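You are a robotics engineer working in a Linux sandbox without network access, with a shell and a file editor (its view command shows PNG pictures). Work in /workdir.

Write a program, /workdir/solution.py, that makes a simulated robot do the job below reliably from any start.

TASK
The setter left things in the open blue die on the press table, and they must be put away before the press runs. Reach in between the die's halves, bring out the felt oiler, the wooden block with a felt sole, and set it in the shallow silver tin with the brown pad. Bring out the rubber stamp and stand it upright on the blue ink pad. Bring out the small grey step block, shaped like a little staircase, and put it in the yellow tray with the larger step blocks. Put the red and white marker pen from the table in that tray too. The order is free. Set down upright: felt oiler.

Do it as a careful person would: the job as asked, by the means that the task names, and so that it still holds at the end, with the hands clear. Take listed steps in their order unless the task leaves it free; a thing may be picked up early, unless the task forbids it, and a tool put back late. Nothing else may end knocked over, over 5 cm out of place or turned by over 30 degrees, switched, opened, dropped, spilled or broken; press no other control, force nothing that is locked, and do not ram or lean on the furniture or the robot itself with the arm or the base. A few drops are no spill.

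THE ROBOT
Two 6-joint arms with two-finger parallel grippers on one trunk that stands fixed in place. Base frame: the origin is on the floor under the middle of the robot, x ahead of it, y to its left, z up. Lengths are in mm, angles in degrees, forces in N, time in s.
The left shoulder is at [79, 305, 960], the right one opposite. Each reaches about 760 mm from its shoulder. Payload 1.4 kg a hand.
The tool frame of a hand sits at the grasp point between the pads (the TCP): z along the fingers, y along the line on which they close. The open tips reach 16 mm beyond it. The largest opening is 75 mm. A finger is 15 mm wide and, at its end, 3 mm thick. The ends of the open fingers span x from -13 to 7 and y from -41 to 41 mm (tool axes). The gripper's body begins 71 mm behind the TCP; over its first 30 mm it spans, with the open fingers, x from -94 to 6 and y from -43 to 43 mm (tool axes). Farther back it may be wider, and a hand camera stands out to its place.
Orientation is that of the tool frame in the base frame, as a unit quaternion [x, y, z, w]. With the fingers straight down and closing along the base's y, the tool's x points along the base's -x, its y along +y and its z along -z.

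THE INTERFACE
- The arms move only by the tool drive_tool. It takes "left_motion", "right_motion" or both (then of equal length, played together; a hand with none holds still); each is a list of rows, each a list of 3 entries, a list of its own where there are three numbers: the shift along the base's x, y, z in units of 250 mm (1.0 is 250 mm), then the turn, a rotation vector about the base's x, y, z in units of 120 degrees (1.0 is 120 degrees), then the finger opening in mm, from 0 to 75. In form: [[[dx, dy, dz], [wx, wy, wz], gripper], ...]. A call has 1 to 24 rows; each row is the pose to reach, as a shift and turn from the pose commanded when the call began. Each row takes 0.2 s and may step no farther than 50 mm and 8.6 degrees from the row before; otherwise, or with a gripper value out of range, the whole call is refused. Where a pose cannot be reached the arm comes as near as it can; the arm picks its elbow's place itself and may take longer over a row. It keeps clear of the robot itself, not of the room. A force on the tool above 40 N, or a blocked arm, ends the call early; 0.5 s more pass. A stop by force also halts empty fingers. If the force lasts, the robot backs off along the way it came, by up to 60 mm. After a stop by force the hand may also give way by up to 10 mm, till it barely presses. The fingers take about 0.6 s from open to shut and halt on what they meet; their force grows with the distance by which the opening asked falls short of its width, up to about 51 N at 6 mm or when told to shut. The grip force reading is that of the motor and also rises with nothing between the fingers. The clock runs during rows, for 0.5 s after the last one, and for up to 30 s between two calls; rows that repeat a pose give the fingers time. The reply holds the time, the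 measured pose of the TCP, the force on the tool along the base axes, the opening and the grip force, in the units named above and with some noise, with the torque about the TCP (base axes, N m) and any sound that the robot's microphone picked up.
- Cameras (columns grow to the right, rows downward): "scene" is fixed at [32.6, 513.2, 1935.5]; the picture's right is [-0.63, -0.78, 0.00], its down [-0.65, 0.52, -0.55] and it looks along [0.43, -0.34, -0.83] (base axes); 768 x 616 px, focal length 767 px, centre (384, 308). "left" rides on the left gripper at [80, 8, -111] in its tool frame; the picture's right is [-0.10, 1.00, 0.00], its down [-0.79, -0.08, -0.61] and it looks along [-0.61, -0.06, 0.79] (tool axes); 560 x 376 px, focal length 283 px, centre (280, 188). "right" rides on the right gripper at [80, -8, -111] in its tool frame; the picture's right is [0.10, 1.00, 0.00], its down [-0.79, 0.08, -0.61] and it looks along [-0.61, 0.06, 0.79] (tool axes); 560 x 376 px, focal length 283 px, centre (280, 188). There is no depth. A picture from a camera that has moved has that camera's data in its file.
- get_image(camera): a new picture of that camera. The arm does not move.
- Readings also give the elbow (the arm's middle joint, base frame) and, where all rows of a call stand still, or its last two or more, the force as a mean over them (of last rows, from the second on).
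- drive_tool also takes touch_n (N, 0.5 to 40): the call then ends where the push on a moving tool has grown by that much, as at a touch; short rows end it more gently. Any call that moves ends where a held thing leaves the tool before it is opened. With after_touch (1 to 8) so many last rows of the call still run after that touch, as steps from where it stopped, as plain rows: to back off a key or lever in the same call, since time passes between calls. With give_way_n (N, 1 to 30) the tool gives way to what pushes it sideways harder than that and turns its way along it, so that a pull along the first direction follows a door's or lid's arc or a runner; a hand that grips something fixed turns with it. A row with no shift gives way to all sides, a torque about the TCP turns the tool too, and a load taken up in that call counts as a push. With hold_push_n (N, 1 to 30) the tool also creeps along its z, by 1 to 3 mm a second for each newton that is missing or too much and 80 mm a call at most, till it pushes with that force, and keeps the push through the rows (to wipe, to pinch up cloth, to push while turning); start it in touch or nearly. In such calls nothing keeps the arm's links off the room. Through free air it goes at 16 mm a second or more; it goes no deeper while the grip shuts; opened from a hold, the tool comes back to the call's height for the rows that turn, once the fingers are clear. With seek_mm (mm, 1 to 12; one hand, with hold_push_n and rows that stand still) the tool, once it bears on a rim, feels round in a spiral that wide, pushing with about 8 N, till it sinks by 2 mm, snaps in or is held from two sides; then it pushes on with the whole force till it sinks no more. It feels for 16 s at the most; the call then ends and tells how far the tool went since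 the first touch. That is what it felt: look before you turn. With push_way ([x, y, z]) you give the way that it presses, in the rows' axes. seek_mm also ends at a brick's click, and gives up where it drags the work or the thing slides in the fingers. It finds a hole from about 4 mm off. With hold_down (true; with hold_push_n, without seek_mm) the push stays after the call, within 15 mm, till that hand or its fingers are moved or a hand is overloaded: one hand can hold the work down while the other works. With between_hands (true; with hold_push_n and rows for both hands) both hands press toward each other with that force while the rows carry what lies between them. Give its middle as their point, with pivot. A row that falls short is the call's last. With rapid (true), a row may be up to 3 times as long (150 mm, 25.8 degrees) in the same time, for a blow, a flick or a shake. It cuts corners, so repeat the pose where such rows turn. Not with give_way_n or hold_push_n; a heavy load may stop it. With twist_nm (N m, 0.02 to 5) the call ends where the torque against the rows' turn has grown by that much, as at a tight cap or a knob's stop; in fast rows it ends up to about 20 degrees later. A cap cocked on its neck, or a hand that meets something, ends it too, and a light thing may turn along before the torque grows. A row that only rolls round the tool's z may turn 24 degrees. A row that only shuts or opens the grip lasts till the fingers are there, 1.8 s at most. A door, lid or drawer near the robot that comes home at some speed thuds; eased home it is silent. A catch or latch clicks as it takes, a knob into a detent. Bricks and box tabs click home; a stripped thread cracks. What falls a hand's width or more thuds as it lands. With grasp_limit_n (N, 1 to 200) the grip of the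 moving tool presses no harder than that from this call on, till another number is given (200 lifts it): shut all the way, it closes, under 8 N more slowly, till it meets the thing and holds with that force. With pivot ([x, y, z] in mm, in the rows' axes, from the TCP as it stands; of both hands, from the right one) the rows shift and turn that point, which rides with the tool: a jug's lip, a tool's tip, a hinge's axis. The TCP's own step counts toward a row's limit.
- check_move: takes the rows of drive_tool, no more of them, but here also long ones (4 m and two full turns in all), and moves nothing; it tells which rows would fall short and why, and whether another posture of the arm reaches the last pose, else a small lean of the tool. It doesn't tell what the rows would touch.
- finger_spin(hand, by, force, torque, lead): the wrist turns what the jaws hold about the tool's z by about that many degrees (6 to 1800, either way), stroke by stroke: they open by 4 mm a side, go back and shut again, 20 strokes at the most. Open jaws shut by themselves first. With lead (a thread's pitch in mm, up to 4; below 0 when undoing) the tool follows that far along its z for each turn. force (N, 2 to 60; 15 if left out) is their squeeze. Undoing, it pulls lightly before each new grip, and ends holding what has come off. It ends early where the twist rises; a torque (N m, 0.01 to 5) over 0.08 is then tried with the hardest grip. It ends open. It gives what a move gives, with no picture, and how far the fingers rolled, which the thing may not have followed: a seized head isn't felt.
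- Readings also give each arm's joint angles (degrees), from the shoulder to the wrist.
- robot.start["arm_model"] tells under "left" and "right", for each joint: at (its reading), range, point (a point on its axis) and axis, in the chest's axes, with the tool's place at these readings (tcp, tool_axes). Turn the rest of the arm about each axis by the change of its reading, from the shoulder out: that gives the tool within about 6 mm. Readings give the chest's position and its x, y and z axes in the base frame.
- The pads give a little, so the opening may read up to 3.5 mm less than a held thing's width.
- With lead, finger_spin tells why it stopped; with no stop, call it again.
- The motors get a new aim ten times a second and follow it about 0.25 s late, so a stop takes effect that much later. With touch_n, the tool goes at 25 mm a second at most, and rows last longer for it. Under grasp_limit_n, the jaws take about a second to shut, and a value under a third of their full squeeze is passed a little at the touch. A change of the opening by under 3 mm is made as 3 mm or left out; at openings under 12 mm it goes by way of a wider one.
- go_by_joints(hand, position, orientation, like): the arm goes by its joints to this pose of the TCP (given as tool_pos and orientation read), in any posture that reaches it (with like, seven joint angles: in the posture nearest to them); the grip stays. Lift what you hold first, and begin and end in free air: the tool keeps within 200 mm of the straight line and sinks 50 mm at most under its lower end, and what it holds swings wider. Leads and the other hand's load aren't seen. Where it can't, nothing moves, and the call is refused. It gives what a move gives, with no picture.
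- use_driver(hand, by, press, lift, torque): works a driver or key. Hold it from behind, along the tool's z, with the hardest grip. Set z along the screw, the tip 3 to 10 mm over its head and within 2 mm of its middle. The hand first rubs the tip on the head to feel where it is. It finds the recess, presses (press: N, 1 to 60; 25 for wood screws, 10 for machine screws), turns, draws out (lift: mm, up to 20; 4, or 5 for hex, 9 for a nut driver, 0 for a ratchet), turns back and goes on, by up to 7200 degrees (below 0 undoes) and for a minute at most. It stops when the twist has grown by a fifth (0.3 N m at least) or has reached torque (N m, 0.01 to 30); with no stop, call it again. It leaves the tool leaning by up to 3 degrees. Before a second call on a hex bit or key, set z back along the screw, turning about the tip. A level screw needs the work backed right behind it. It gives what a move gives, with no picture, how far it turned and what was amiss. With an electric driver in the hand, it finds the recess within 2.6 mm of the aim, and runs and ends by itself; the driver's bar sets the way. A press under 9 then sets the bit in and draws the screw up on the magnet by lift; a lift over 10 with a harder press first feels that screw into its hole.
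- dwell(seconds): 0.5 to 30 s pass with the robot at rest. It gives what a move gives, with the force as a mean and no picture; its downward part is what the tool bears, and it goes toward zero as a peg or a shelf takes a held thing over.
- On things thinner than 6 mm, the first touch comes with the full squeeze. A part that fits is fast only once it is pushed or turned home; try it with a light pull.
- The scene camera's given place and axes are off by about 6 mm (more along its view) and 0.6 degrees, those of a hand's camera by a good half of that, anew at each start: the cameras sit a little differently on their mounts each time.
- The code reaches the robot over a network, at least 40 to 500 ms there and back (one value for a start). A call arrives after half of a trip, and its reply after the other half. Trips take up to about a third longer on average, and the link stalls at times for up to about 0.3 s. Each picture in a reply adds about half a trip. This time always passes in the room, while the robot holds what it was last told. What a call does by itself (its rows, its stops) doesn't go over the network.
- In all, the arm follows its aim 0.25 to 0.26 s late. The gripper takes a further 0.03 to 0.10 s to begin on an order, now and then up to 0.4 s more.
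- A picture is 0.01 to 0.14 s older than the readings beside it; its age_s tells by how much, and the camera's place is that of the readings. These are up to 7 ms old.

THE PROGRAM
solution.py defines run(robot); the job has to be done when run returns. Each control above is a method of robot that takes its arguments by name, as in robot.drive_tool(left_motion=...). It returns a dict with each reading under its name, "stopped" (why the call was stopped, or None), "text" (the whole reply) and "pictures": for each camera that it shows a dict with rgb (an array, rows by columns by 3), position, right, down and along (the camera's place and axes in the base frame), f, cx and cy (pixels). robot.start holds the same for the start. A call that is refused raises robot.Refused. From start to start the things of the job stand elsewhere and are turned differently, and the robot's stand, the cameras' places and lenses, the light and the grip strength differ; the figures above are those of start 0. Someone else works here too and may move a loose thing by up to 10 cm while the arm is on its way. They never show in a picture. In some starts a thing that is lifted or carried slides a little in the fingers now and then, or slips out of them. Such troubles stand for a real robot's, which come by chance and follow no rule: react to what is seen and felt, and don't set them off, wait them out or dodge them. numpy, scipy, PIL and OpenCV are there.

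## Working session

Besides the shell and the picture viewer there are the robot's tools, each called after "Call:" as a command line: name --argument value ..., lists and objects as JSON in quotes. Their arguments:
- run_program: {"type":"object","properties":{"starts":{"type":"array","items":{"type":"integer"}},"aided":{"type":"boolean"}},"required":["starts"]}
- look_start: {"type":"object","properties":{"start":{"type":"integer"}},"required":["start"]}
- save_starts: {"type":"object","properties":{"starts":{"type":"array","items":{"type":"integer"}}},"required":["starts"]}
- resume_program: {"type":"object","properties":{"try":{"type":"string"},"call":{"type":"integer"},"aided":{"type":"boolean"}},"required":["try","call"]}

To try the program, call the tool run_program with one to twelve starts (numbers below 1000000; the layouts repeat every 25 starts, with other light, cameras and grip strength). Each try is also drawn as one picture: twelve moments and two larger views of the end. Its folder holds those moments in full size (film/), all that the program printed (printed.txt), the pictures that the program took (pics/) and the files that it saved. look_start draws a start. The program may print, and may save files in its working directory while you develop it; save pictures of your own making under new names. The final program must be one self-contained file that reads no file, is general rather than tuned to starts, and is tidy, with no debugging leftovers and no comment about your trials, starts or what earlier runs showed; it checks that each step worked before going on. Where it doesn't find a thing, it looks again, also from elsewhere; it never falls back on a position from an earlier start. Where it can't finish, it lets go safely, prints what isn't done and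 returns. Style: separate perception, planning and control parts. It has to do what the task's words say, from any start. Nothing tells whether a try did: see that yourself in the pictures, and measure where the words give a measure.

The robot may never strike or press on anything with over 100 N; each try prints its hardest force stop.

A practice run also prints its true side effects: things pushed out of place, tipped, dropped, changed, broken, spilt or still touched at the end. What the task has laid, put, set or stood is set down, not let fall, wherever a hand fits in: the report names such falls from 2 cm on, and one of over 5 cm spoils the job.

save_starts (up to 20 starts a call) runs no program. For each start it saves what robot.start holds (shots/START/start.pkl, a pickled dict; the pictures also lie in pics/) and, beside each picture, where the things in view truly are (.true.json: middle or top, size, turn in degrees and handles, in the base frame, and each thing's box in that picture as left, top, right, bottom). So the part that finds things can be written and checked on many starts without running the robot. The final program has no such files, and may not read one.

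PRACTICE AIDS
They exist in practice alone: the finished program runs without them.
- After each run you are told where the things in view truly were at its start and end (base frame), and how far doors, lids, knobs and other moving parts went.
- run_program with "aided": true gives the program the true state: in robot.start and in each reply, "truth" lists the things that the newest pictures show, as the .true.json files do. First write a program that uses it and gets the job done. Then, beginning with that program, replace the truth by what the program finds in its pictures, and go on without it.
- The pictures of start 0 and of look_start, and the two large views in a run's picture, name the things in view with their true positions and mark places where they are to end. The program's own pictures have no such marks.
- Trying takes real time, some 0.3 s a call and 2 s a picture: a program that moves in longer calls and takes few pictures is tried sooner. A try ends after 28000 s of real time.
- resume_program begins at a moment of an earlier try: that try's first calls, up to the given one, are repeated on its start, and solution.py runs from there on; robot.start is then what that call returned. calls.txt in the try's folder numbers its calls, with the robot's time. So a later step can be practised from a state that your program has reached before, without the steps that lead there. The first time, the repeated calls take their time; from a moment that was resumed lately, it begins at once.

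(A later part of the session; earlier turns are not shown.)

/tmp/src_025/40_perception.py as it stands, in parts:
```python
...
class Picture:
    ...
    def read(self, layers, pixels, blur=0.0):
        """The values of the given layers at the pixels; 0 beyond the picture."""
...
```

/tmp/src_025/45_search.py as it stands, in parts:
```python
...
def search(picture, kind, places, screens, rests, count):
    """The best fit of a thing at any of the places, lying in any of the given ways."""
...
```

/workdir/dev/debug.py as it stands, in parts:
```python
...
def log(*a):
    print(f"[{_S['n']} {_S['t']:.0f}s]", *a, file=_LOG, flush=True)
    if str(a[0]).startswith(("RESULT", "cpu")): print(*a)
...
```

Call:
run_program --starts '[300,301,302,303,304,305,306,307]'

```text
start 300: the program ran to its end; ended at 589 s after 205 calls; force stops 0; side effects: none; picture: runs/025_start300/film.png
truly, at the start (base frame, mm): felt oiler middle [737.0, 380.0, 1133.0], turned -90.0 degrees; rubber stamp middle [740.0, 280.0, 1149.0], turned -90.0 degrees; ink pad top [387.0, 274.0, 914.0], turned -69.0 degrees; small step block middle [740.0, 170.0, 1127.0], turned -90.0 degrees; parts tray middle [450.0, 50.0, 937.0], turned -90.0 degrees; marker pen middle [578.0, 415.0, 909.0], turned -79.0 degrees; ink pad middle [421.0, 287.0, 908.0], turned -69.0 degrees; oil pad tin middle [440.0, 450.0, 908.0], turned -90.0 degrees; large step block middle [400.0, 87.0, 924.0], turned -95.0 degrees; large step block middle [400.0, 12.0, 924.0], turned -91.0 degrees; large step block middle [480.0, 87.0, 924.0], turned -81.0 degrees; large step block middle [480.0, 12.0, 924.0], turned -83.0 degrees; spanner middle [670.0, -530.0, 904.0], turned -82.0 degrees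; clamp nut middle [662.0, 622.0, 946.0], turned -90.0 degrees
truly, at the end (base frame, mm): felt oiler middle [439.0, 447.0, 935.0], turned -90.0 degrees; oil tin top [440.0, 450.0, 904.0], turned -90.0 degrees; rubber stamp middle [393.0, 276.0, 953.0], turned -68.0 degrees; ink pad top [387.0, 274.0, 914.0], turned -69.0 degrees; small step block middle [449.0, 72.0, 920.0], turned -88.0 degrees; parts tray middle [450.0, 50.0, 937.0], turned -90.0 degrees; marker pen middle [534.0, 45.0, 914.0], turned 90.0 degrees; oil pad tin middle [440.0, 450.0, 908.0], turned -90.0 degrees; ink pad middle [421.0, 287.0, 908.0], turned -69.0 degrees
truly, parts that move: die lifter pad slides from 0 (shut) to 52 (open) mm: -0 at the start, -0 to -0 on the way, -0 at the end
RESULT small step block True
RESULT marker pen True
RESULT felt oiler True
RESULT rubber stamp True
All four things are put away.
cpu 255.80823620600003 real 1594.7966401576996 MB 216

start 301: the program ran to its end; ended at 603 s after 206 calls; force stops 0; side effects: none; picture: runs/025_start301/film.png
truly, at the start (base frame, mm): felt oiler middle [737.0, 380.0, 1133.0], turned -90.0 degrees; oil tin top [440.0, 450.0, 904.0], turned -90.0 degrees; rubber stamp middle [740.0, 280.0, 1149.0], turned -90.0 degrees; small step block middle [740.0, 170.0, 1127.0], turned -90.0 degrees; parts tray middle [450.0, 50.0, 937.0], turned -90.0 degrees; marker pen middle [597.0, 249.0, 909.0], turned -73.0 degrees; ink pad middle [429.0, 284.0, 908.0], turned -29.0 degrees; oil pad tin middle [440.0, 450.0, 908.0], turned -90.0 degrees; large step block middle [480.0, 87.0, 924.0], turned -81.0 degrees; large step block middle [400.0, 12.0, 924.0], turned -91.0 degrees; large step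 block middle [480.0, 12.0, 924.0], turned -83.0 degrees; spanner middle [670.0, -530.0, 904.0], turned -82.0 degrees
truly, at the end (base frame, mm): felt oiler middle [446.0, 450.0, 935.0], turned -90.0 degrees; oil tin top [440.0, 450.0, 904.0], turned -90.0 degrees; rubber stamp middle [414.0, 248.0, 953.0], turned 153.0 degrees; ink pad top [412.0, 252.0, 914.0], turned -29.0 degrees; small step block middle [522.0, 52.0, 927.0], turned -107.0 degrees; parts tray middle [451.0, 50.0, 937.0], turned -90.0 degrees; marker pen middle [438.0, 44.0, 913.0], turned -88.0 degrees; oil pad tin middle [440.0, 450.0, 908.0], turned -90.0 degrees; ink pad middle [429.0, 284.0, 908.0], turned -29.0 degrees
truly, parts that move: die lifter pad slides from 0 (shut) to 52 (open) mm: -0 at the start, -0 to -0 on the way, -0 at the end
RESULT small step block True
RESULT marker pen True
RESULT felt oiler True
RESULT rubber stamp True
All four things are put away.
cpu 250.948074341 real 1585.7247145175934 MB 218

start 302: the program ran to its end; ended at 679 s after 211 calls; force stops 0; side effects: none; picture: runs/025_start302/film.png
truly, at the start (base frame, mm): felt oiler middle [687.0, 230.0, 1133.0], turned -90.0 degrees; oil tin top [381.0, 268.0, 904.0], turned -173.0 degrees; rubber stamp middle [690.0, 130.0, 1149.0], turned -90.0 degrees; ink pad top [382.0, 136.0, 914.0], turned -180.0 degrees; small step block middle [690.0, 20.0, 1127.0], turned -90.0 degrees; parts tray middle [400.0, -100.0, 937.0], turned -90.0 degrees; marker pen middle [536.0, 87.0, 909.0], turned 128.0 degrees; oil pad tin middle [381.0, 268.0, 908.0], turned -173.0 degrees; ink pad middle [382.0, 100.0, 908.0], turned -180.0 degrees; large step block middle [350.0, -138.0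, 924.0], turned -91.0 degrees; clamp nut middle [612.0, 472.0, 946.0], turned -90.0 degrees; front die strap middle [612.0, 490.0, 928.0], turned -90.0 degrees; large step block middle [430.0, -138.0, 924.0], turned -83.0 degrees; large step block middle [350.0, -63.0, 924.0], turned -95.0 degrees; large step block middle [430.0, -63.0, 924.0], turned -81.0 degrees; front heel block middle [612.0, 555.0, 909.0], turned -90.0 degrees
truly, at the end (base frame, mm): felt oiler middle [385.0, 267.0, 935.0], turned -173.0 degrees; oil tin top [381.0, 268.0, 904.0], turned -173.0 degrees; rubber stamp middle [384.0, 134.0, 953.0], turned -179.0 degrees; ink pad top [382.0, 136.0, 914.0], turned -180.0 degrees; small step block middle [395.0, -100.0, 922.0], turned -24.0 degrees; parts tray middle [400.0, -100.0, 937.0], turned -90.0 degrees; marker pen middle [474.0, -105.0, 912.0], turned 91.0 degrees; oil pad tin middle [381.0, 268.0, 908.0], turned -173.0 degrees
truly, parts that move: die lifter pad slides from 0 (shut) to 52 (open) mm: -0 at the start, -0 to -0 on the way, -0 at the end
RESULT small step block True
Setback: the fingers missed the marker pen.
RESULT marker pen True
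RESULT felt oiler True
RESULT rubber stamp True
All four things are put away.
cpu 278.655136861 real 1682.483118057251 MB 215

start 303: the program ran to its end; ended at 597 s after 191 calls; force stops 0; side effects: none; picture: runs/025_start303/film.png
truly, at the start (base frame, mm): felt oiler middle [687.0, 230.0, 1133.0], turned -90.0 degrees; oil tin top [415.0, 329.0, 904.0], turned 2.0 degrees; rubber stamp middle [690.0, 130.0, 1149.0], turned -90.0 degrees; ink pad top [355.0, 109.0, 914.0], turned -54.0 degrees; small step block middle [690.0, 20.0, 1127.0], turned -90.0 degrees; parts tray middle [393.0, -103.0, 937.0], turned -79.0 degrees; marker pen middle [520.0, 189.0, 909.0], turned -107.0 degrees; oil pad tin middle [415.0, 329.0, 908.0], turned 2.0 degrees; ink pad middle [385.0, 130.0, 908.0], turned -54.0 degrees; large step block middle [351.0, -149.0, 924.0], turned -81.0 degrees; clamp nut middle [612.0, 472.0, 946.0], turned -90.0 degrees; front die strap middle [612.0, 490.0, 928.0], turned -90.0 degrees; large step block middle [429.0, -134.0, 924.0], turned -72.0 degrees; large step block middle [416.0, -61.0, 924.0], turned -71.0 degrees; front heel block middle [612.0, 555.0, 909.0], turned -90.0 degrees
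truly, at the end (base frame, mm): felt oiler middle [416.0, 328.0, 935.0], turned -178.0 degrees; oil tin top [416.0, 329.0, 904.0], turned 2.0 degrees; rubber stamp middle [354.0, 104.0, 953.0], turned -55.0 degrees; ink pad top [356.0, 109.0, 914.0], turned -55.0 degrees; small step block middle [342.0, -55.0, 930.0], turned -160.0 degrees; parts tray middle [393.0, -103.0, 937.0], turned -80.0 degrees; marker pen middle [482.0, -86.0, 914.0], turned 101.0 degrees; oil pad tin middle [416.0, 329.0, 908.0], turned 2.0 degrees
truly, parts that move: die lifter pad slides from 0 (shut) to 52 (open) mm: -0 at the start, -0 to -0 on the way, -0 at the end
RESULT small step block True
RESULT marker pen True
RESULT felt oiler True
RESULT rubber stamp True
All four things are put away.
cpu 246.171976347 real 1580.3756885528564 MB 218

start 304: the program ran to its end; ended at 674 s after 217 calls; force stops 0; side effects: none; picture: runs/025_start304/film.png
truly, at the start (base frame, mm): felt oiler middle [737.0, -120.0, 1133.0], turned -90.0 degrees; oil tin top [443.0, -21.0, 904.0], turned -2.0 degrees; rubber stamp middle [740.0, -220.0, 1149.0], turned -90.0 degrees; ink pad top [404.0, -220.0, 914.0], turned -90.0 degrees; small step block middle [740.0, -330.0, 1127.0], turned -90.0 degrees; parts tray middle [443.0, -469.0, 937.0], turned -100.0 degrees; marker pen middle [554.0, -199.0, 909.0], turned 104.0 degrees; ink pad middle [440.0, -220.0, 908.0], turned -90.0 degrees; large step block middle [479.0, -437.0, 924.0], turned -91.0 degrees; large step block middle [466.0, -511.0, 924.0], turned -92.0 degrees; oil pad tin middle [443.0, -21.0, 908.0], turned -2.0 degrees; front heel block middle [662.0, 205.0, 909.0], turned -90.0 degrees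; front die strap middle [662.0, 140.0, 928.0], turned -90.0 degrees; clamp nut middle [662.0, 122.0, 946.0], turned -90.0 degrees
truly, at the end (base frame, mm): felt oiler middle [441.0, -21.0, 935.0], turned -3.0 degrees; oil tin top [444.0, -21.0, 904.0], turned -2.0 degrees; rubber stamp middle [413.0, -218.0, 953.0], turned -90.0 degrees; ink pad top [404.0, -220.0, 914.0], turned -90.0 degrees; small step block middle [441.0, -446.0, 920.0], turned -77.0 degrees; parts tray middle [443.0, -469.0, 937.0], turned -100.0 degrees; large step block middle [388.0, -498.0, 924.0], turned -101.0 degrees; large step block middle [400.0, -424.0, 924.0], turned -104.0 degrees; large step block middle [467.0, -511.0, 924.0], turned -92.0 degrees; large step block middle [480.0, -437.0, 924.0], turned -90.0 degrees
truly, parts that move: die lifter pad slides from 0 (shut) to 52 (open) mm: -0 at the start, -0 to -0 on the way, -0 at the end
RESULT small step block True
RESULT marker pen True
RESULT felt oiler True
RESULT rubber stamp True
All four things are put away.
cpu 242.855952583 real 1633.1480605602264 MB 217

start 305: the program ran to its end; ended at 719 s after 221 calls; force stops 0; side effects: none; picture: runs/025_start305/film.png
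truly, at the start (base frame, mm): felt oiler middle [737.0, 380.0, 1133.0], turned -90.0 degrees; oil tin top [440.0, 450.0, 904.0], turned -90.0 degrees; rubber stamp middle [740.0, 280.0, 1149.0], turned -90.0 degrees; ink pad top [408.0, 251.0, 914.0], turned -59.0 degrees; small step block middle [740.0, 170.0, 1127.0], turned -90.0 degrees; parts tray middle [450.0, 50.0, 937.0], turned -90.0 degrees; marker pen middle [567.0, 455.0, 909.0], turned 109.0 degrees; ink pad middle [439.0, 270.0, 908.0], turned -59.0 degrees; oil pad tin middle [440.0, 450.0, 908.0], turned -90.0 degrees; large step block middle [400.0, 87.0, 924.0], turned -95.0 degrees; large step block middle [480.0, 87.0, 924.0], turned -81.0 degrees; large step block middle [400.0, 12.0, 924.0], turned -91.0 degrees; large step block middle [480.0, 12.0, 924.0], turned -83.0 degrees; spanner middle [670.0, -530.0, 904.0], turned -82.0 degrees
truly, at the end (base frame, mm): felt oiler middle [444.0, 450.0, 935.0], turned -90.0 degrees; oil tin top [440.0, 450.0, 904.0], turned -90.0 degrees; rubber stamp middle [413.0, 252.0, 953.0], turned -59.0 degrees; ink pad top [408.0, 251.0, 914.0], turned -59.0 degrees; small step block middle [444.0, 66.0, 924.0], turned -95.0 degrees; parts tray middle [450.0, 50.0, 937.0], turned -90.0 degrees; marker pen middle [529.0, 51.0, 912.0], turned 92.0 degrees; oil pad tin middle [440.0, 450.0, 908.0], turned -90.0 degrees; ink pad middle [439.0, 270.0, 908.0], turned -59.0 degrees
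truly, parts that move: die lifter pad slides from 0 (shut) to 52 (open) mm: -0 at the start, -0 to -0 on the way, -0 at the end
RESULT small step block True
RESULT marker pen True
RESULT felt oiler True
RESULT rubber stamp True
All four things are put away.
cpu 250.408826908 real 1648.6876130104065 MB 218

start 306: the simulator could not run this start; take another

start 307: the program ran to its end; ended at 621 s after 224 calls; force stops 0; side effects: none; picture: runs/025_start307/film.png
truly, at the start (base frame, mm): felt oiler middle [737.0, -120.0, 1133.0], turned -90.0 degrees; oil tin top [420.0, -43.0, 904.0], turned -155.0 degrees; rubber stamp middle [740.0, -220.0, 1149.0], turned -90.0 degrees; ink pad top [436.0, -242.0, 914.0], turned -1.0 degrees; small step block middle [740.0, -330.0, 1127.0], turned -90.0 degrees; parts tray middle [450.0, -450.0, 937.0], turned -90.0 degrees; marker pen middle [584.0, -230.0, 909.0], turned 114.0 degrees; ink pad middle [437.0, -206.0, 908.0], turned -1.0 degrees; large step block middle [400.0, -413.0, 924.0], turned -95.0 degrees; large step block middle [480.0, -413.0, 924.0], turned -81.0 degrees; large step block middle [400.0, -488.0, 924.0], turned -91.0 degrees; large step block middle [480.0, -488.0, 924.0], turned -83.0 degrees; oil pad tin middle [420.0, -43.0, 908.0], turned -155.0 degrees; strap clamp middle [660.0, 400.0, 910.0], turned -86.0 degrees; front heel block middle [662.0, 205.0, 909.0], turned -90.0 degrees; front die strap middle [662.0, 140.0, 928.0], turned -90.0 degrees
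truly, at the end (base frame, mm): felt oiler middle [421.0, -46.0, 935.0], turned -155.0 degrees; oil tin top [420.0, -43.0, 904.0], turned -155.0 degrees; rubber stamp middle [440.0, -241.0, 953.0], turned -2.0 degrees; ink pad top [436.0, -242.0, 914.0], turned -1.0 degrees; small step block middle [443.0, -426.0, 920.0], turned -90.0 degrees; parts tray middle [452.0, -450.0, 937.0], turned -91.0 degrees; marker pen middle [543.0, -455.0, 912.0], turned 89.0 degrees; large step block middle [402.0, -487.0, 924.0], turned -92.0 degrees; large step block middle [402.0, -412.0, 924.0], turned -95.0 degrees; large step block middle [482.0, -487.0, 924.0], turned -83.0 degrees; large step block middle [476.0, -412.0, 924.0], turned -88.0 degrees
truly, parts that move: die lifter pad slides from 0 (shut) to 52 (open) mm: -0 at the start, -0 to -0 on the way, -0 at the end
RESULT small step block True
RESULT marker pen True
RESULT felt oiler True
RESULT rubber stamp True
All four things are put away.
cpu 244.23613419600002 real 1604.462809562683 MB 212
```

View /workdir/runs/025_start304/film.png

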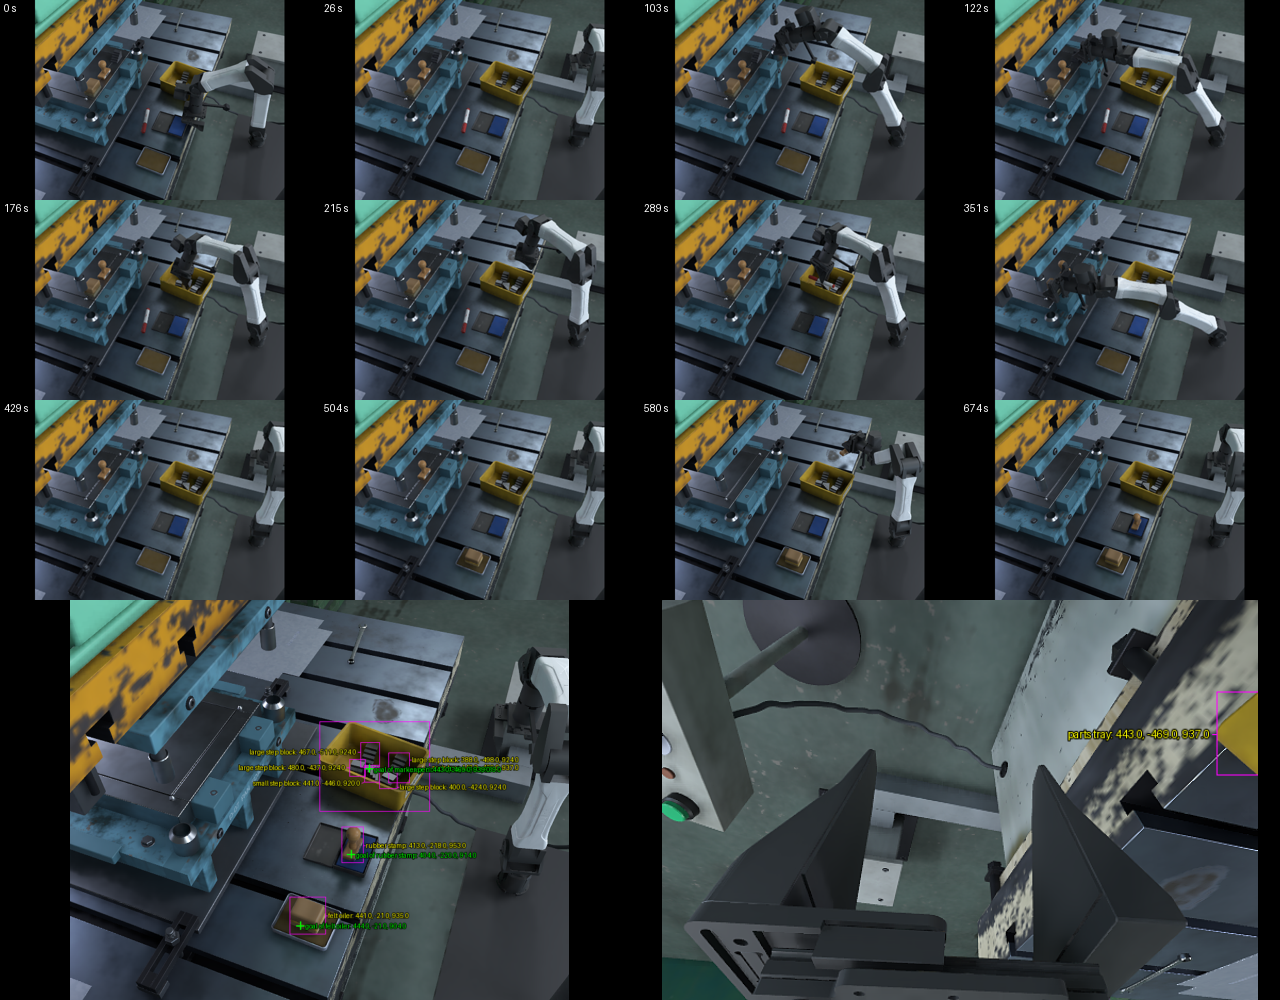

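```bash
cd /workdir; grep -n "marker pen" runs/025_start304/log.txt | tail -8 | cut -c1-200; ls runs/025_start304/film; python - <<'E'
import glob,re,numpy as np
for f in sorted(glob.glob('runs/025*/log.txt')):
    L=open(f).read().split('\n'); out=[]
    for i,l in enumerate(L):
        if re.search(r'\]   grip (small step block|felt oiler|rubber stamp) tool',l) and 'settled' in L[i-1]:
            e=np.array(re.search(r'settled \[([^]]*)\]',L[i-1])[1].split(),float); n=0
            while ' d ' in L[i-2-n]: n+=1
            out.append((n,round(float(np.linalg.norm(e)),1)))
    print(f,out,sum('!' in l for l in L),sum('early' in l for l in L))
E
grep -h "  ! " runs/025*/log.txt | sed 's/^\[[^]]*\]//; s/[0-9.]\+/N/g' | cut -c1-170 | sort | uniq -c; uptime; free -m
```

```text
122:[55 220s]   see marker pen 0.97 1.0
129:[57 226s]   see marker pen 1.0 0.76
142:[64 241s]   grip marker pen tool [ 536.4 -207.7  924.8] true None force [ 2.7 -0.7  5.2]
172:[77 298s]   release marker pen tool [ 433.7 -414.3  945.1] true None force [ 0.7 -0.3 -0.6]
179:[81 304s]   see marker pen 0.86 0.52
184:[81 304s] RESULT marker pen True
421:[206 648s]   see marker pen 0.06 0.0
442:[215 666s]   see marker pen 0.06 0.0
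00_0s.png
01_26s.png
02_103s.png
03_122s.png
04_176s.png
05_215s.png
06_289s.png
07_351s.png
08_429s.png
09_504s.png
10_580s.png
11_674s.png
runs/025_start300/log.txt [(5, 1.9), (2, 1.7), (2, 0.7), (6, 0.9), (4, 2.2)] 0 0
runs/025_start301/log.txt [(1, 2.3), (7, 3.4), (4, 2.0), (1, 1.8), (3, 2.3)] 1 0
runs/025_start302/log.txt [(1, 2.0), (2, 1.0), (2, 0.2), (2, 1.7), (2, 2.5)] 2 0
runs/025_start303/log.txt [(3, 0.9), (2, 1.1), (2, 0.6), (3, 0.5), (2, 1.9)] 1 0
runs/025_start304/log.txt [(2, 0.7), (7, 1.7), (2, 0.4), (1, 1.0), (2, 1.8)] 2 0
runs/025_start305/log.txt [(7, 4.5), (3, 1.2), (6, 1.9), (6, 2.1), (2, 2.3)] 1 0
runs/025_start307/log.txt [(2, 1.7), (2, 1.7), (1, 1.4), (2, 1.5), (1, 1.4)] 0 0
      1    ! None None ["left hand out of reach, approached as far as the arm can: row N (row N: the arm can't take that pose from this posture; short by N mm and N degrees)"]
      2    ! stopped in row N (left hand): the force on the tool changed by as much as was asked; the commanded pose now lies on the row's line, as far along as the tool got None
      4    ! stopped in row N (right hand): the force on the tool changed by as much as was asked; the commanded pose now lies on the row's line, as far along as the tool got Non
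 03:33:44 up 19:35,  0 users,  load average: 0.17, 0.71, 1.98
               total        used        free      shared  buff/cache   available
Mem:            3984         340        3686          13         163        3644
Swap:              0           0           0
```

```bash
cd /workdir/dev && python strip.py; wc /workdir/solution.py; ls /workdir/src; cat /workdir/dev/strip.py
```

```text
lines 2345 unused ['_', 'run']
undefined set() longest 116 over110 18
  2345  13197 113789 /workdir/solution.py
00_head.py
10_geometry.py
20_models.py
30_kinematics.py
40_perception.py
45_search.py
47_eyes.py
50_planning.py
60_control.py
70_task.py
import ast,glob,re
parts=[open(f).read().strip('\n') for f in sorted(glob.glob('/workdir/src/[0-9]*.py'))]
s=parts[0]+'\n\n'+'\n\n\n'.join(parts[1:])+'\n'
tree=ast.parse(s); drop=set()
def isdebug(n):
    if isinstance(n,ast.Expr) and isinstance(n.value,ast.Call) and isinstance(n.value.func,ast.Name): return n.value.func.id in('log','note','trace','record')
    return isinstance(n,ast.If) and not n.orelse and all(map(isdebug,n.body))
for n in ast.walk(tree):
    if isdebug(n): drop|=set(range(n.lineno,n.end_lineno+1))
s=''.join(l for i,l in enumerate(s.splitlines(True),1) if i not in drop)
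tree=ast.parse(s); open('/workdir/solution.py','w').write(s)
defs=[n.name for n in ast.walk(tree) if isinstance(n,(ast.FunctionDef,ast.ClassDef))]+[t.id for n in ast.walk(tree) if isinstance(n,ast.Name) and isinstance(n.ctx,ast.Store) for t in [n]]+[n.attr for n in ast.walk(tree) if isinstance(n,ast.Attribute) and isinstance(n.ctx,ast.Store)]
uses={n.id for n in ast.walk(tree) if isinstance(n,ast.Name) and isinstance(n.ctx,ast.Load)}|{n.attr for n in ast.walk(tree) if isinstance(n,ast.Attribute) and isinstance(n.ctx,ast.Load)}
print('lines',s.count('\n'),'unused',sorted({d for d in defs if d not in uses and not d.startswith('__')}))
for f in ast.walk(tree):
    if isinstance(f,ast.FunctionDef):
        L={n.id for n in ast.walk(f) if isinstance(n,ast.Name) and isinstance(n.ctx,ast.Load)}
        S={n.id for n in ast.walk(f) if isinstance(n,ast.Name) and isinstance(n.ctx,ast.Store)}|{a.arg for a in f.args.args}
        if S-L-{'_','self'}: print('unused in',f.name,S-L-{'_','self'})
import builtins
known=set(defs)|set(dir(builtins))|{a.arg for n in ast.walk(tree) if isinstance(n,ast.arguments) for a in n.args+n.kwonlyargs+[x for x in(n.vararg,n.kwarg) if x]}|{(a.asname or a.name) for n in ast.walk(tree) if isinstance(n,(ast.Import,ast.ImportFrom)) for a in n.names}|{n.name for n in ast.walk(tree) if isinstance(n,ast.ExceptHandler)}
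print('undefined',{n.id for n in ast.walk(tree) if isinstance(n,ast.Name)}-known,'longest',max(map(len,s.splitlines())),'over110',sum(len(l)>110 for l in s.splitlines()))
```

```bash
cd /workdir && sed -n 1,520p solution.py
```

```text
"""Clears the die of a press: the oiler goes into its tin, the stamp onto its ink pad, and the
small step block and the marker pen into the tray.

Things are found by laying the outlines of simple models over the pictures. The press serves as
the landmark that corrects the cameras and the soft arms. The die is entered with a level hand,
so a thing that cannot be set down from that grip is first left on the table and taken anew.

The parts, in order: geometry, models, kinematics, perception, planning, control and the job.
"""

import contextlib
import copy
import heapq
import itertools
from collections import namedtuple

import cv2
import numpy as np
from scipy.linalg import block_diag
from scipy.spatial import ConvexHull
from scipy.spatial.transform import Rotation

# ----------------------------------------------------------------------------
# Geometry: poses, convex solids and the bodies made of them (mm, degrees)
# ----------------------------------------------------------------------------

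AHEAD, LEFT, UP = np.eye(3)
LAYERS = ("edge cosine", "edge sine", "tan", "yellow", "red", "blue", "teal",
          "grey", "white", "black", "busy", "plain")


def turn(vector):
    """The rotation matrix of a rotation vector."""
    return cv2.Rodrigues(np.radians(np.asarray(vector, float)))[0]


def turn_vector(matrix):
    """The rotation vector of a rotation matrix."""
    return np.degrees(Rotation.from_matrix(np.array(matrix)).as_rotvec())


def turns(axis, angles):
    """The rotation matrices for many angles about one axis."""
    cross = np.cross(np.eye(3), axis)
    angles = np.radians(angles)[..., None, None]
    return np.eye(3) + np.sin(angles) * cross + (1 - np.cos(angles)) * (cross @ cross)


def angle_about(axis, start, end):
    """The turn about the axis that brings the direction start to end."""
    flat = (start * end).sum(-1) - (start @ axis) * (end @ axis)
    return np.degrees(np.arctan2(np.cross(start, end) @ axis, flat))


def rotated(matrices, vectors):
    return (matrices @ vectors[..., None])[..., 0]


def about_z(angle):
    return turns(UP, angle)


def unit(vector):
    return vector / np.maximum(np.linalg.norm(vector, axis=-1, keepdims=True), 1e-9)


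def heading(vector):
    return float(np.degrees(np.arctan2(vector[1], vector[0])))


def wrapped(angle, period=360.0):
    return (angle + period / 2) % period - period / 2


def ramp(value, low, high):
    return np.clip((value - low) / (high - low), 0, 1)


def batches(items, size):
    return (items[first:first + size] for first in range(0, len(items), size))


def grid(*axes):
    """All combinations of the given values, one in each row."""
    return np.stack(np.meshgrid(*axes, indexing="ij"), -1).reshape(-1, len(axes)).astype(float)


class Pose:
    """A place p and an orientation R, or whole arrays of them."""

    def __init__(self, p=(0, 0, 0), R=np.eye(3)):
        p, R = np.asarray(p, float), np.asarray(R, float)
        many = np.broadcast_shapes(p.shape[:-1], R.shape[:-2])
        self.p, self.R = np.broadcast_to(p, many + (3,)), np.broadcast_to(R, many + (3, 3))

    @staticmethod
    def joined(poses):
        return Pose(np.vstack([pose.p.reshape(-1, 3) for pose in poses]),
                    np.vstack([pose.R.reshape(-1, 3, 3) for pose in poses]))

    def __len__(self):
        return len(self.p)

    def __getitem__(self, index):
        return Pose(self.p[index], self.R[index])

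    def __matmul__(self, other):
        return Pose(self.p + rotated(self.R, other.p), self.R @ other.R)

    def inverse(self):
        back = self.R.swapaxes(-1, -2)
        return Pose(-rotated(back, self.p), back)

    def outward(self, points):
        points = np.asarray(points, float)
        if points.ndim == 1:
            return rotated(self.R, points) + self.p
        return points @ self.R.swapaxes(-1, -2) + self.p[..., None, :]

    def inward(self, points):
        return (np.asarray(points, float) - self.p) @ self.R

    def shifted(self, shift):
        return Pose(self.p + shift, self.R)

    def offset(self, other):
        """The shift and the turn that lead from this pose to the other."""
        return other.p - self.p, turn_vector(other.R @ self.R.T)

    def apart(self, other):
        """The distance and the angle between this pose and the other."""
        return tuple(np.linalg.norm(part, axis=-1) for part in self.offset(other))


class Solid:
    """A convex part with the name of its paint (None: it is not looked for)."""

    def __init__(self, points, paint=None, creases=False):
        points = np.asarray(points, float)
        hull = ConvexHull(points)
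        self.points, self.paint, self.creases = points[hull.vertices], paint, creases
        self.low, self.high = points.min(0), points.max(0)
        self.middle = (self.low + self.high) / 2
        self.radius = np.linalg.norm(self.points - self.middle, axis=1).max()
        planes = np.unique(hull.equations.round(5) + 0.0, axis=0).astype(np.float32)
        self.normals, self.offsets = planes[:, :3].copy(), planes[:, 3:].copy()
        ends, sides = [], []
        for face, (corners, neighbours) in enumerate(zip(hull.simplices, hull.neighbors)):
            for k, other in enumerate(neighbours):
                pair = hull.equations[[face, other], :3]
                if other > face and pair[0] @ pair[1] < 0.9999:
                    ends.append(points[np.delete(corners, k)])
                    sides.append(pair)
        self.edge_ends, self.edge_sides = np.array(ends), np.array(sides)

    def distance(self, points):
        """A lower bound of each point's distance from the solid; below 0 inside it."""
        return (self.normals @ points.T + self.offsets).max(0)

    def entry(self, eye, points, swell=0.0):
        """The share of the way from the eye to each point at which the solid is met."""
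        start = self.normals @ eye[:, None] + self.offsets - swell
        rate = self.normals @ (points - eye).T
        rate[np.abs(rate) < 1e-9] = 1e-9
        share = -start / rate
        enter = np.where(rate < 0, share, 0.0).max(0).clip(0)
        leave = np.where(rate > 0, share, np.inf).min(0)
        return np.where(enter < leave, enter, np.inf)


def box(x, y, z, paint=None, bevel=0.0, creases=False):
    """A box between the given limits, with rounded edges if bevel is given."""
    low, high = np.sort(np.array([x, y, z], float), axis=1).T
    signs = grid((-1, 1), (-1, 1), (-1, 1))
    corners = (low + high) / 2 + signs * ((high - low) / 2 - bevel)
    if bevel:
        ways = unit(grid((0, 1), (0, 1), (0, 1))[1:])
        corners = (corners[:, None] + bevel * signs[:, None] * ways).reshape(-1, 3)
    return Solid(corners, paint, creases)


def lathe(profile, paint=None, at=(0, 0, 0), axis=2, sides=16):
    """A solid of revolution from (place along the axis, radius) pairs."""
    angles = np.arange(sides) * 2 * np.pi / sides
    points = np.array([(r * np.cos(a), r * np.sin(a), h) for h, r in profile for a in angles])
    return Solid(np.roll(points, (axis + 1) % 3, axis=1) + at, paint)


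def walls(foot, top, height, thickness, paint, corner):
    """The walls and corner posts of an open box; foot and top are its outer half sizes."""
    spans = np.c_[np.subtract(foot, corner + 1), np.add(top, 1)]
    solids = [box(x * spans[0], y * spans[1], np.add(height, (-1, 1))) for x, y in grid((-1, 1), (-1, 1))]
    for axis, sign in itertools.product((0, 1), (-1, 1)):
        points = []
        for half, z in ((foot, height[0]), (top, height[1])):
            for inset, end in itertools.product((0, thickness), (-1, 1)):
                point = [0, 0, z]
                point[axis] = sign * (half[axis] - inset)
                point[1 - axis] = end * (half[1 - axis] - corner)
                points.append(point)
        solids.append(Solid(points, paint))
    return solids


class Shape:
    """A rigid set of solids, with points spread along the edges of the painted ones."""

    def __init__(self, name, solids, spacing=2.0):
        self.name, self.solids = name, solids
        self.corners = np.vstack([solid.points for solid in solids])
        self.middle = (self.corners.min(0) + self.corners.max(0)) / 2
        self.radius = np.linalg.norm(self.corners - self.middle, axis=1).max()
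        marks = []
        for solid in (solid for solid in solids if solid.paint):
            for (start, end), sides in zip(solid.edge_ends, solid.edge_sides):
                count = max(1, round(np.linalg.norm(end - start) / spacing))
                marks += [(start + (k + 0.5) / count * (end - start), unit(end - start), sides,
                           solid.middle, LAYERS.index(solid.paint), solid.creases) for k in range(count)]
        if marks:
            columns = [np.array(column) for column in zip(*marks)]
            self.points, self.tangents, self.sides, self.cores, self.layers, self.creases = columns
            self.seams = self._find_seams()

    def unpainted(self):
        """The same shape, to be told by its edges alone."""
        shape = copy.copy(self)
        shape.layers = np.full_like(self.layers, LAYERS.index("plain"))
        return shape

    def _find_seams(self):
        """Which points of edges lie where two solids meet flush; they keep their outer side only."""
        def inside(first, second):
            probes = self.points + first * self.sides[:, 0] + second * self.sides[:, 1]
            return np.any([solid.distance(probes) < 0 for solid in self.solids], axis=0)

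        seams = self.creases & (inside(0.4, -0.4) | inside(-0.4, 0.4)) & ~inside(0.4, 0.4)
        self.sides[seams] = self.sides[seams, inside(0.4, -0.4)[seams].astype(int)][:, None]
        return seams


class Body:
    """A shape at a pose."""

    def __init__(self, shape, pose):
        self.shape, self.pose = shape, pose

    @property
    def middle(self):
        return self.pose.outward(self.shape.middle)

    @property
    def corners(self):
        return self.pose.outward(self.shape.corners)

    @property
    def cores(self):
        return self.pose.outward([solid.middle for solid in self.shape.solids])

    def distance(self, points, beyond=60.0):
        """How far each point is from the body, up to the given limit."""
        def box_distance(low, high):
            return np.maximum(np.float32(low)[:, None] - local, local - np.float32(high)[:, None]).max(0)

        gaps = np.full(len(points), beyond, np.float32)
        local = np.float32(self.pose.R.T) @ np.float32(points).T - np.float32(self.pose.p @ self.pose.R)[:, None]
        near = np.flatnonzero(box_distance(self.shape.corners.min(0), self.shape.corners.max(0)) < beyond)
        if len(near):
            local, least = np.take(local, near, axis=1), gaps[near]
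            low, high = local.min(1) - beyond, local.max(1) + beyond
            for solid in self.shape.solids:
                if (solid.low < high).all() and (solid.high > low).all():
                    close = np.flatnonzero(box_distance(solid.low, solid.high) < least)
                    least[close] = np.minimum(least[close], solid.distance(np.take(local, close, axis=1).T))
            gaps[near] = least
        return gaps

    def entry(self, eye, points, swell=0.0):
        """The share of the way from the eye to each point at which the body is met."""
        eye, points = self.pose.inward(eye), self.pose.inward(points)
        ways = unit(points - eye)
        shares = np.full(len(points), np.inf)
        for solid in self.shape.solids:
            offset = solid.middle - eye
            near = offset @ offset - (ways @ offset) ** 2 < (solid.radius + 2 * abs(swell)) ** 2
            if near.any():
                shares[near] = np.minimum(shares[near], solid.entry(eye, points[near], swell))
        return shares


# ----------------------------------------------------------------------------
# Models: the shapes of the press, the loose things and the hand
# ----------------------------------------------------------------------------

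TABLE_HEIGHT = 900.0
TABLE_EDGE = -303.0
DIE_HEIGHT = 210.0
SLOTS = (-780, -592, -404, -214, 152, 340, 528, 716)
SLOT_WIDTH = 28.0
FULL_OPENING = 75.0


def press_shape():
    """The press; its origin is on the table, under the front face of the die."""
    solids = [
        box((TABLE_EDGE, 700), (-1100, 1100), (-600, 0)),
        box((TABLE_EDGE, TABLE_EDGE + 0.5), (-800, 800), (-0.5, 0), "plain"),
        box((TABLE_EDGE - 35, TABLE_EDGE), (-1100, 1100), (-600, -60)),
        box((-12, 480), (-360, 300), (0, 20)),
        box((5, 455), (-178, 210), (20, 120)),
        box((0, 460), (-250, 250), (120, 159), "teal", creases=True),
        box((55.5, 405), (-183, 183), (159, DIE_HEIGHT), "plain", creases=True),
        box((108, 356), (-64, 64), (388, 447.5), "plain", creases=True),
        box((0, 460), (-250, 250), (448, 486), "teal", creases=True),
        box((15, 445), (-235, 235), (486, 580)),
        box((-72, 600), (-600, 600), (580, 1000)),
        box((-5, 60), (280, 465), (0, 75)),
    ]
    solids += [box((TABLE_EDGE + 2, -15), (y - SLOT_WIDTH / 2, y + SLOT_WIDTH / 2), (-1, 0.2),
                   "black") for y in SLOTS]
    for side in (-1, 1):
        solids += [
            box((5, 56), (side * 67, side * 140), (159, 208.3), "teal", creases=True),
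            box((108, 356), (side * 64, side * 130.5), (388, 447.5), "teal", creases=True),
            lathe([(159, 26), (197, 26), (208, 17)], "plain", (34.5, side * 207.5, 0)),
            lathe([(349, 16.4), (400, 16.4), (448, 14)], "plain", (35, side * 207.5, 0)),
            lathe([(349, 15), (400, 15), (448, 13)], "plain", (425, side * 207.5, 0)),
            box((81, 92), (side * 143, side * 153), (210, 220)),
        ]
    return Shape("press", solids, spacing=4.0)


def stand_shape():
    """The robot's own base plate and its camera pole."""
    return Shape("stand", [box((-120, 150), (-430, 430), (800, 893)),
                           box((-160, 10), (-50, 50), (893, 1600))])


def hand_shape(gap, mirror):
    """What the hand's camera sees of its gripper; mirror is 1 on the left, -1 on the right."""
    solids = [box((-94, 6), (-46, 46), (-101, -70)),
              box((-4, 6), (mirror * (gap / 2 - 36), mirror * (gap / 2 + 24)), (-72, -63))]
    tip = [(6, 0, 16), (6, 2, 15), (-1, 0, 16), (-1, 2, 15)]
    knee = [(9, 0, -12), (6, 8, -12), (-21, 0, -12), (-21, 8, -12)]
    root = [(15, 0, -66), (6, 25, -50), (6, 25, -66), (-58, 0, -66), (-58, 25, -66)]
    solids += [Solid((np.array(part) + (0, gap / 2, 0)) * (1, side, 1))
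               for side in (-1, 1) for part in (tip + knee, knee + root)]
    return Shape("hand", solids)


# the edges of the open left gripper that its camera sees
FINGER_LINES = np.array([
    [(-3.6, -36.5, 11.7), (-44.2, -36.5, -46.0)], [(-4.6, 36.3, 12.6), (-40.2, 37.5, -31.1)],
    [(6.5, -40.0, 14.4), (5.2, -46.1, -12.4)], [(5.6, 40.1, 13.8), (5.6, 44.1, -8.9)],
    [(5.3, -46.9, -14.3), (5.8, -61.0, -49.0)], [(5.4, 45.1, -12.4), (5.9, 58.3, -45.0)],
    [(5.1, -37.7, 9.5), (5.2, -42.4, -60.4)], [(5.3, 38.9, 9.6), (5.4, 40.9, -60.4)],
    [(5.6, -63.0, -61.2), (-12.0, -59.8, -67.7)], [(5.8, 6.5, -63.5), (5.5, 26.3, -63.3)],
])


def hand_balls(gap):
    """Balls (x, y, z, radius) that fill the hand and its camera, in the tool frame."""
    rows = ((14, 2, -3), (5, 2.5, -12), (-5, 3.5, -24), (-17, 5, -38),
            (-30, 7, -52), (-44, 10, -70), (-59, 12, -82))
    balls = [(x, side * (gap / 2 + r), z, r) for z, r, far in rows for side in (-1, 1)
             for x in np.linspace(7 - r, far, 2 + int(-far / 22))]
    balls += [(x, y, -90, 21) for x in (-14, -44, -74) for y in (-26, 0, 26)]
    balls += [(-44, 0, z, 31) for z in (-125, -165)]
    balls += [(x, 0, -120, 12) for x in (0, 20, 40, 60)]
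    return np.array(balls + [(88, side * 8, -122, 22) for side in (-1, 1)], float)


def stairs(length, height, paint):
    tread, rise = length / 6, height / 5
    return [box((k * tread - length / 2, length / 2), (-16, 16), (k * rise, (k + 1) * rise),
                paint, creases=True) for k in range(5)]


def pinches(point, axis, step=5.0):
    """Tool poses at a point that close along the axis, from all the way round."""
    axis = unit(np.array(axis, float))
    ahead = unit(np.cross(axis, np.cross(-UP if abs(axis[2]) < 1 else AHEAD, axis)))
    first = np.array([np.c_[np.cross(way, ahead), way, ahead] for way in (axis, -axis)])
    return Pose.joined([Pose(point, turns(axis, np.arange(0, 360, step)) @ R) for R in first])


def side_pinches(point, axis):
    """Finely graded, shallow grips from the side, for a thing at the end of the arm's reach."""
    poses = pinches(point, axis, 2.5)
    return poses[np.abs(poses.R[:, 2, 2]) < 0.2] @ Pose((0, 0, -5))


def low_pinches(along, lean, radius, opening):
    """Grips across a rod that lies along x, with the lower fingertip just on the table."""
    poses = pinches((along, 0, radius), turns(AHEAD, lean)[1])
    poses = poses[poses.R[:, 2, 2] < -0.75]
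    tips = hand_balls(opening)[:8]
    sunk = (tips[:, 3] - poses.outward(tips[:, :3])[..., 2]).max(1) + 1
    return poses.shifted((sunk / poses.R[:, 2, 2])[:, None] * poses.R[..., 2])


# Grips in a thing's frame: where the open tool goes, where it is once the thing has settled
# between the fingers, the width there, a cost, and how far the fingers are open.
Grips = namedtuple("Grips", "poses holds widths costs opening")


def chosen_grips(grips, chosen):
    return Grips(*[column[chosen] for column in grips[:-1]], grips.opening)


def grip_table(opening, sets, tilts=(0,), yaws=(0,), backs=(0,)):
    """Grips from sets of (tool poses, width, cost), each also askew and shallower by the given amounts."""
    poses = Pose.joined([each[0] for each in sets])[:, None]
    widths, costs = (np.concatenate([[each[k]] * len(each[0]) for each in sets]) for k in (1, 2))
    tilt, yaw, back = grid(tilts, yaws, backs).T
    retreat = Pose(-back[:, None] * UP)
    return Grips(Pose.joined([poses @ Pose(R=turns(AHEAD, tilt) @ about_z(yaw)) @ retreat]),
                 Pose.joined([poses @ retreat]), widths.repeat(len(back)),
                 np.add.outer(costs, (np.abs(tilt) + np.abs(yaw)) / 4 + back / 2).ravel(), opening)


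class Kind(Shape):
    """A loose thing: its shape, the ways it can lie and the ways it can be gripped.

    key is the paint, if any, that gives its first solid away. soles are the directions that
    can point down, each with the turn after which the thing looks the same again.
    grips holds the usual ones, then those for a thing that lies in a tight place.
    """

    def __init__(self, name, solids, key, soles, grips=(), squeeze=40.0):
        super().__init__(name, solids)
        self.key, self.squeeze = key, squeeze
        self.rests = [(self.resting_on(sole), period) for sole, period in soles]
        skin = np.vstack([self.corners, self.points])
        self.skin = skin[np.unique(skin // 9, axis=0, return_index=True)[1]]
        self.grips = [chosen_grips(table, self._fitting(table)) for table in grips]

    def _fitting(self, grips):
        """Which grips keep the open hand clear of the thing itself, and have it between the fingertips."""
        body = Body(self, Pose())
        clear = [body.distance(grips.poses.outward(ball[:3])) > ball[3] + 3 for ball in hand_balls(grips.opening)]
        between = [body.distance(grips.poses.outward(point)) < 0 for point in grid([2], (-12, 0, 12), (0, 10))]
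        return np.all(clear, axis=0) & np.any(between, axis=0)

    def resting_on(self, sole):
        """The pose in which the thing lies on the origin with that direction down."""
        sole = unit(np.array(sole, float))
        axis = unit(np.cross(sole, -UP)) if abs(sole[2]) < 1 else AHEAD
        R = turns(axis, np.degrees(np.arccos(-sole[2])))
        return Pose([*-(R @ self.middle)[:2], -(self.corners @ R[2]).min()], R)


DOWN = (0, 0, -1)
PRESS = press_shape()
STAND = Body(stand_shape(), Pose())
ASKEW = {"tilts": (-15, 0, 15), "yaws": (-20, 0, 20), "backs": (0, 6)}
BY_THE_TIPS = {"tilts": (-30, -15, 0, 15, 30), "yaws": (-35, -18, 0, 18, 35), "backs": (6, 12, 17)}
OILER = Kind(
    "felt oiler",
    [box((-30, 30), (-22.5, 22.5), (0, 18.3), "tan", 3),
     box((-30, 30), (-22.5, 22.5), (18.3, 46), "tan", 4)],
    "tan", [(DOWN, 180), ((0, 1, 0), 360), ((1, 0, 0), 360), ((0, 0, 1), 180)],
    [grip_table(FULL_OPENING, [(pinches((0, 0, 23), UP), 46, 6)] + [
        grip for axis, width, cost in ((AHEAD, 60, 2), (LEFT, 45, 0)) for grip in (
            (pinches((0, 0, 24), axis), width, cost), (pinches((0, 0, 30), axis), width, cost + 2.5),
            (side_pinches((0, 0, 33), axis), width, cost + 4.5))]),
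     grip_table(72, [(pinches((0, 0, 23), axis, 10), width, 0)
                     for axis, width in ((AHEAD, 60), (LEFT, 45), (UP, 46))], **ASKEW)])
STAMP = Kind(
    "rubber stamp",
    [lathe([(32, 6), (55, 15.4), (62, 16.5), (68, 15.3), (74, 10.5), (77.5, 3)], "tan"),
     lathe([(12, 8.6), (42, 7.2)], "tan"),
     box((-30.5, 30.5), (-15.5, 15.5), (4, 16), "tan", creases=True),
     box((-29, 29), (-14, 14), (0, 6), "plain")],
    "tan", [(DOWN, 180), ((0, 1, 0), 360), ((1, 0, 0.31), 360)],
    [grip_table(68, [(pinches((0, 0, 58), about_z(angle)[0]), 32, 0) for angle in range(0, 180, 15)]
                + [(side_pinches((0, 0, 61), about_z(angle)[0]), 32, 2) for angle in range(0, 180, 5)]),
     grip_table(50, [(pinches((0, 0, 59), about_z(angle)[0], 10), 32, 0) for angle in range(0, 180, 10)],
                backs=(0, 3, 6)),
     grip_table(46, [(pinches((along, across, 8), UP, 10), 16, abs(across) / 3)
                     for along, across in grid((-20, 20), (-7, 0, 7))], **ASKEW)])
BLOCK_PINCHES = ([(pinches(point, axis, 10), width, 0) for across in (-7, 0, 7)
                  for point, axis, width in (((6, across, 22), AHEAD, 38), ((16, across, 17), UP, 34))]
                 + [(pinches((along, 0, height), LEFT, 10), 32, 0)
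                    for along, height in ((8, 18), (14, 24), (0, 9), (16, 10))])
BLOCK = Kind(
    "small step block", stairs(51, 34, "plain"), None,
    [(DOWN, 360), ((0, 1, 0), 360), ((0, -1, 0), 360), ((1, 0, 0), 360), ((-0.8, 0, 1), 360)],
    [grip_table(70, [(pinches((8.5, across, 24), AHEAD, 3), 34, 3 + abs(across) / 3) for across in (-7, 0, 7)]
                + [(pinches((16, across, 17), UP), 34, abs(across) / 3) for across in (-5, 0, 5)]
                + [(pinches((8, 0, 18), LEFT), 32, 0)]),
     grip_table(62, BLOCK_PINCHES, **ASKEW),
     grip_table(66, BLOCK_PINCHES, **BY_THE_TIPS),
     grip_table(72, [(pinches((4, across, 15), AHEAD, 10), 42, 0) for across in (-7, 0, 7)], **BY_THE_TIPS)],
    squeeze=200.0)
PEN = Kind(
    "marker pen",
    [lathe([(20, 10), (64, 10), (67.5, 8)], "red", (0, 0, 9), axis=0),
     lathe([(-60, 9), (20, 9)], "white", (0, 0, 9), axis=0),
     lathe([(-67.5, 8.5), (-60, 8.5)], "red", (0, 0, 9), axis=0)],
    "red", [(DOWN, 360)],
    [grip_table(opening, [(low_pinches(along, lean, 9, opening), 18, (lean / 10) ** 2 + abs(along) / 10)
                          for lean in range(-most, most + 1, 5) for along in range(-most, most + 1, 15)])
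     for opening, most in ((38, 30), (30, 45))],
    squeeze=30.0)
TIN = Kind(
    "oil tin",
    [box((-56.4, 56.4), (-40.8, 40.8), (0, 10.5), "tan"),
     *walls((60, 45), (60, 45), (0, 16), 2, "plain", 8)],
    "tan", [(DOWN, 180)])
INK_PAD = Kind(
    "ink pad",
    [box((-48, 48), (-29, 29), (13, 14), "blue"),
     box((-55, 55), (-36, 36), (0, 13), "plain"),
     box((-55, 55), (37, 108), (0, 9), "plain")],
    "blue", [(DOWN, 360)])
TRAY = Kind(
    "yellow tray",
    [box((-76, 76), (-106, 106), (0, 4)),
     *walls((77, 107), (80, 110), (0, 75), 4, "yellow", 10)],
    "yellow", [(DOWN, 180)])
```

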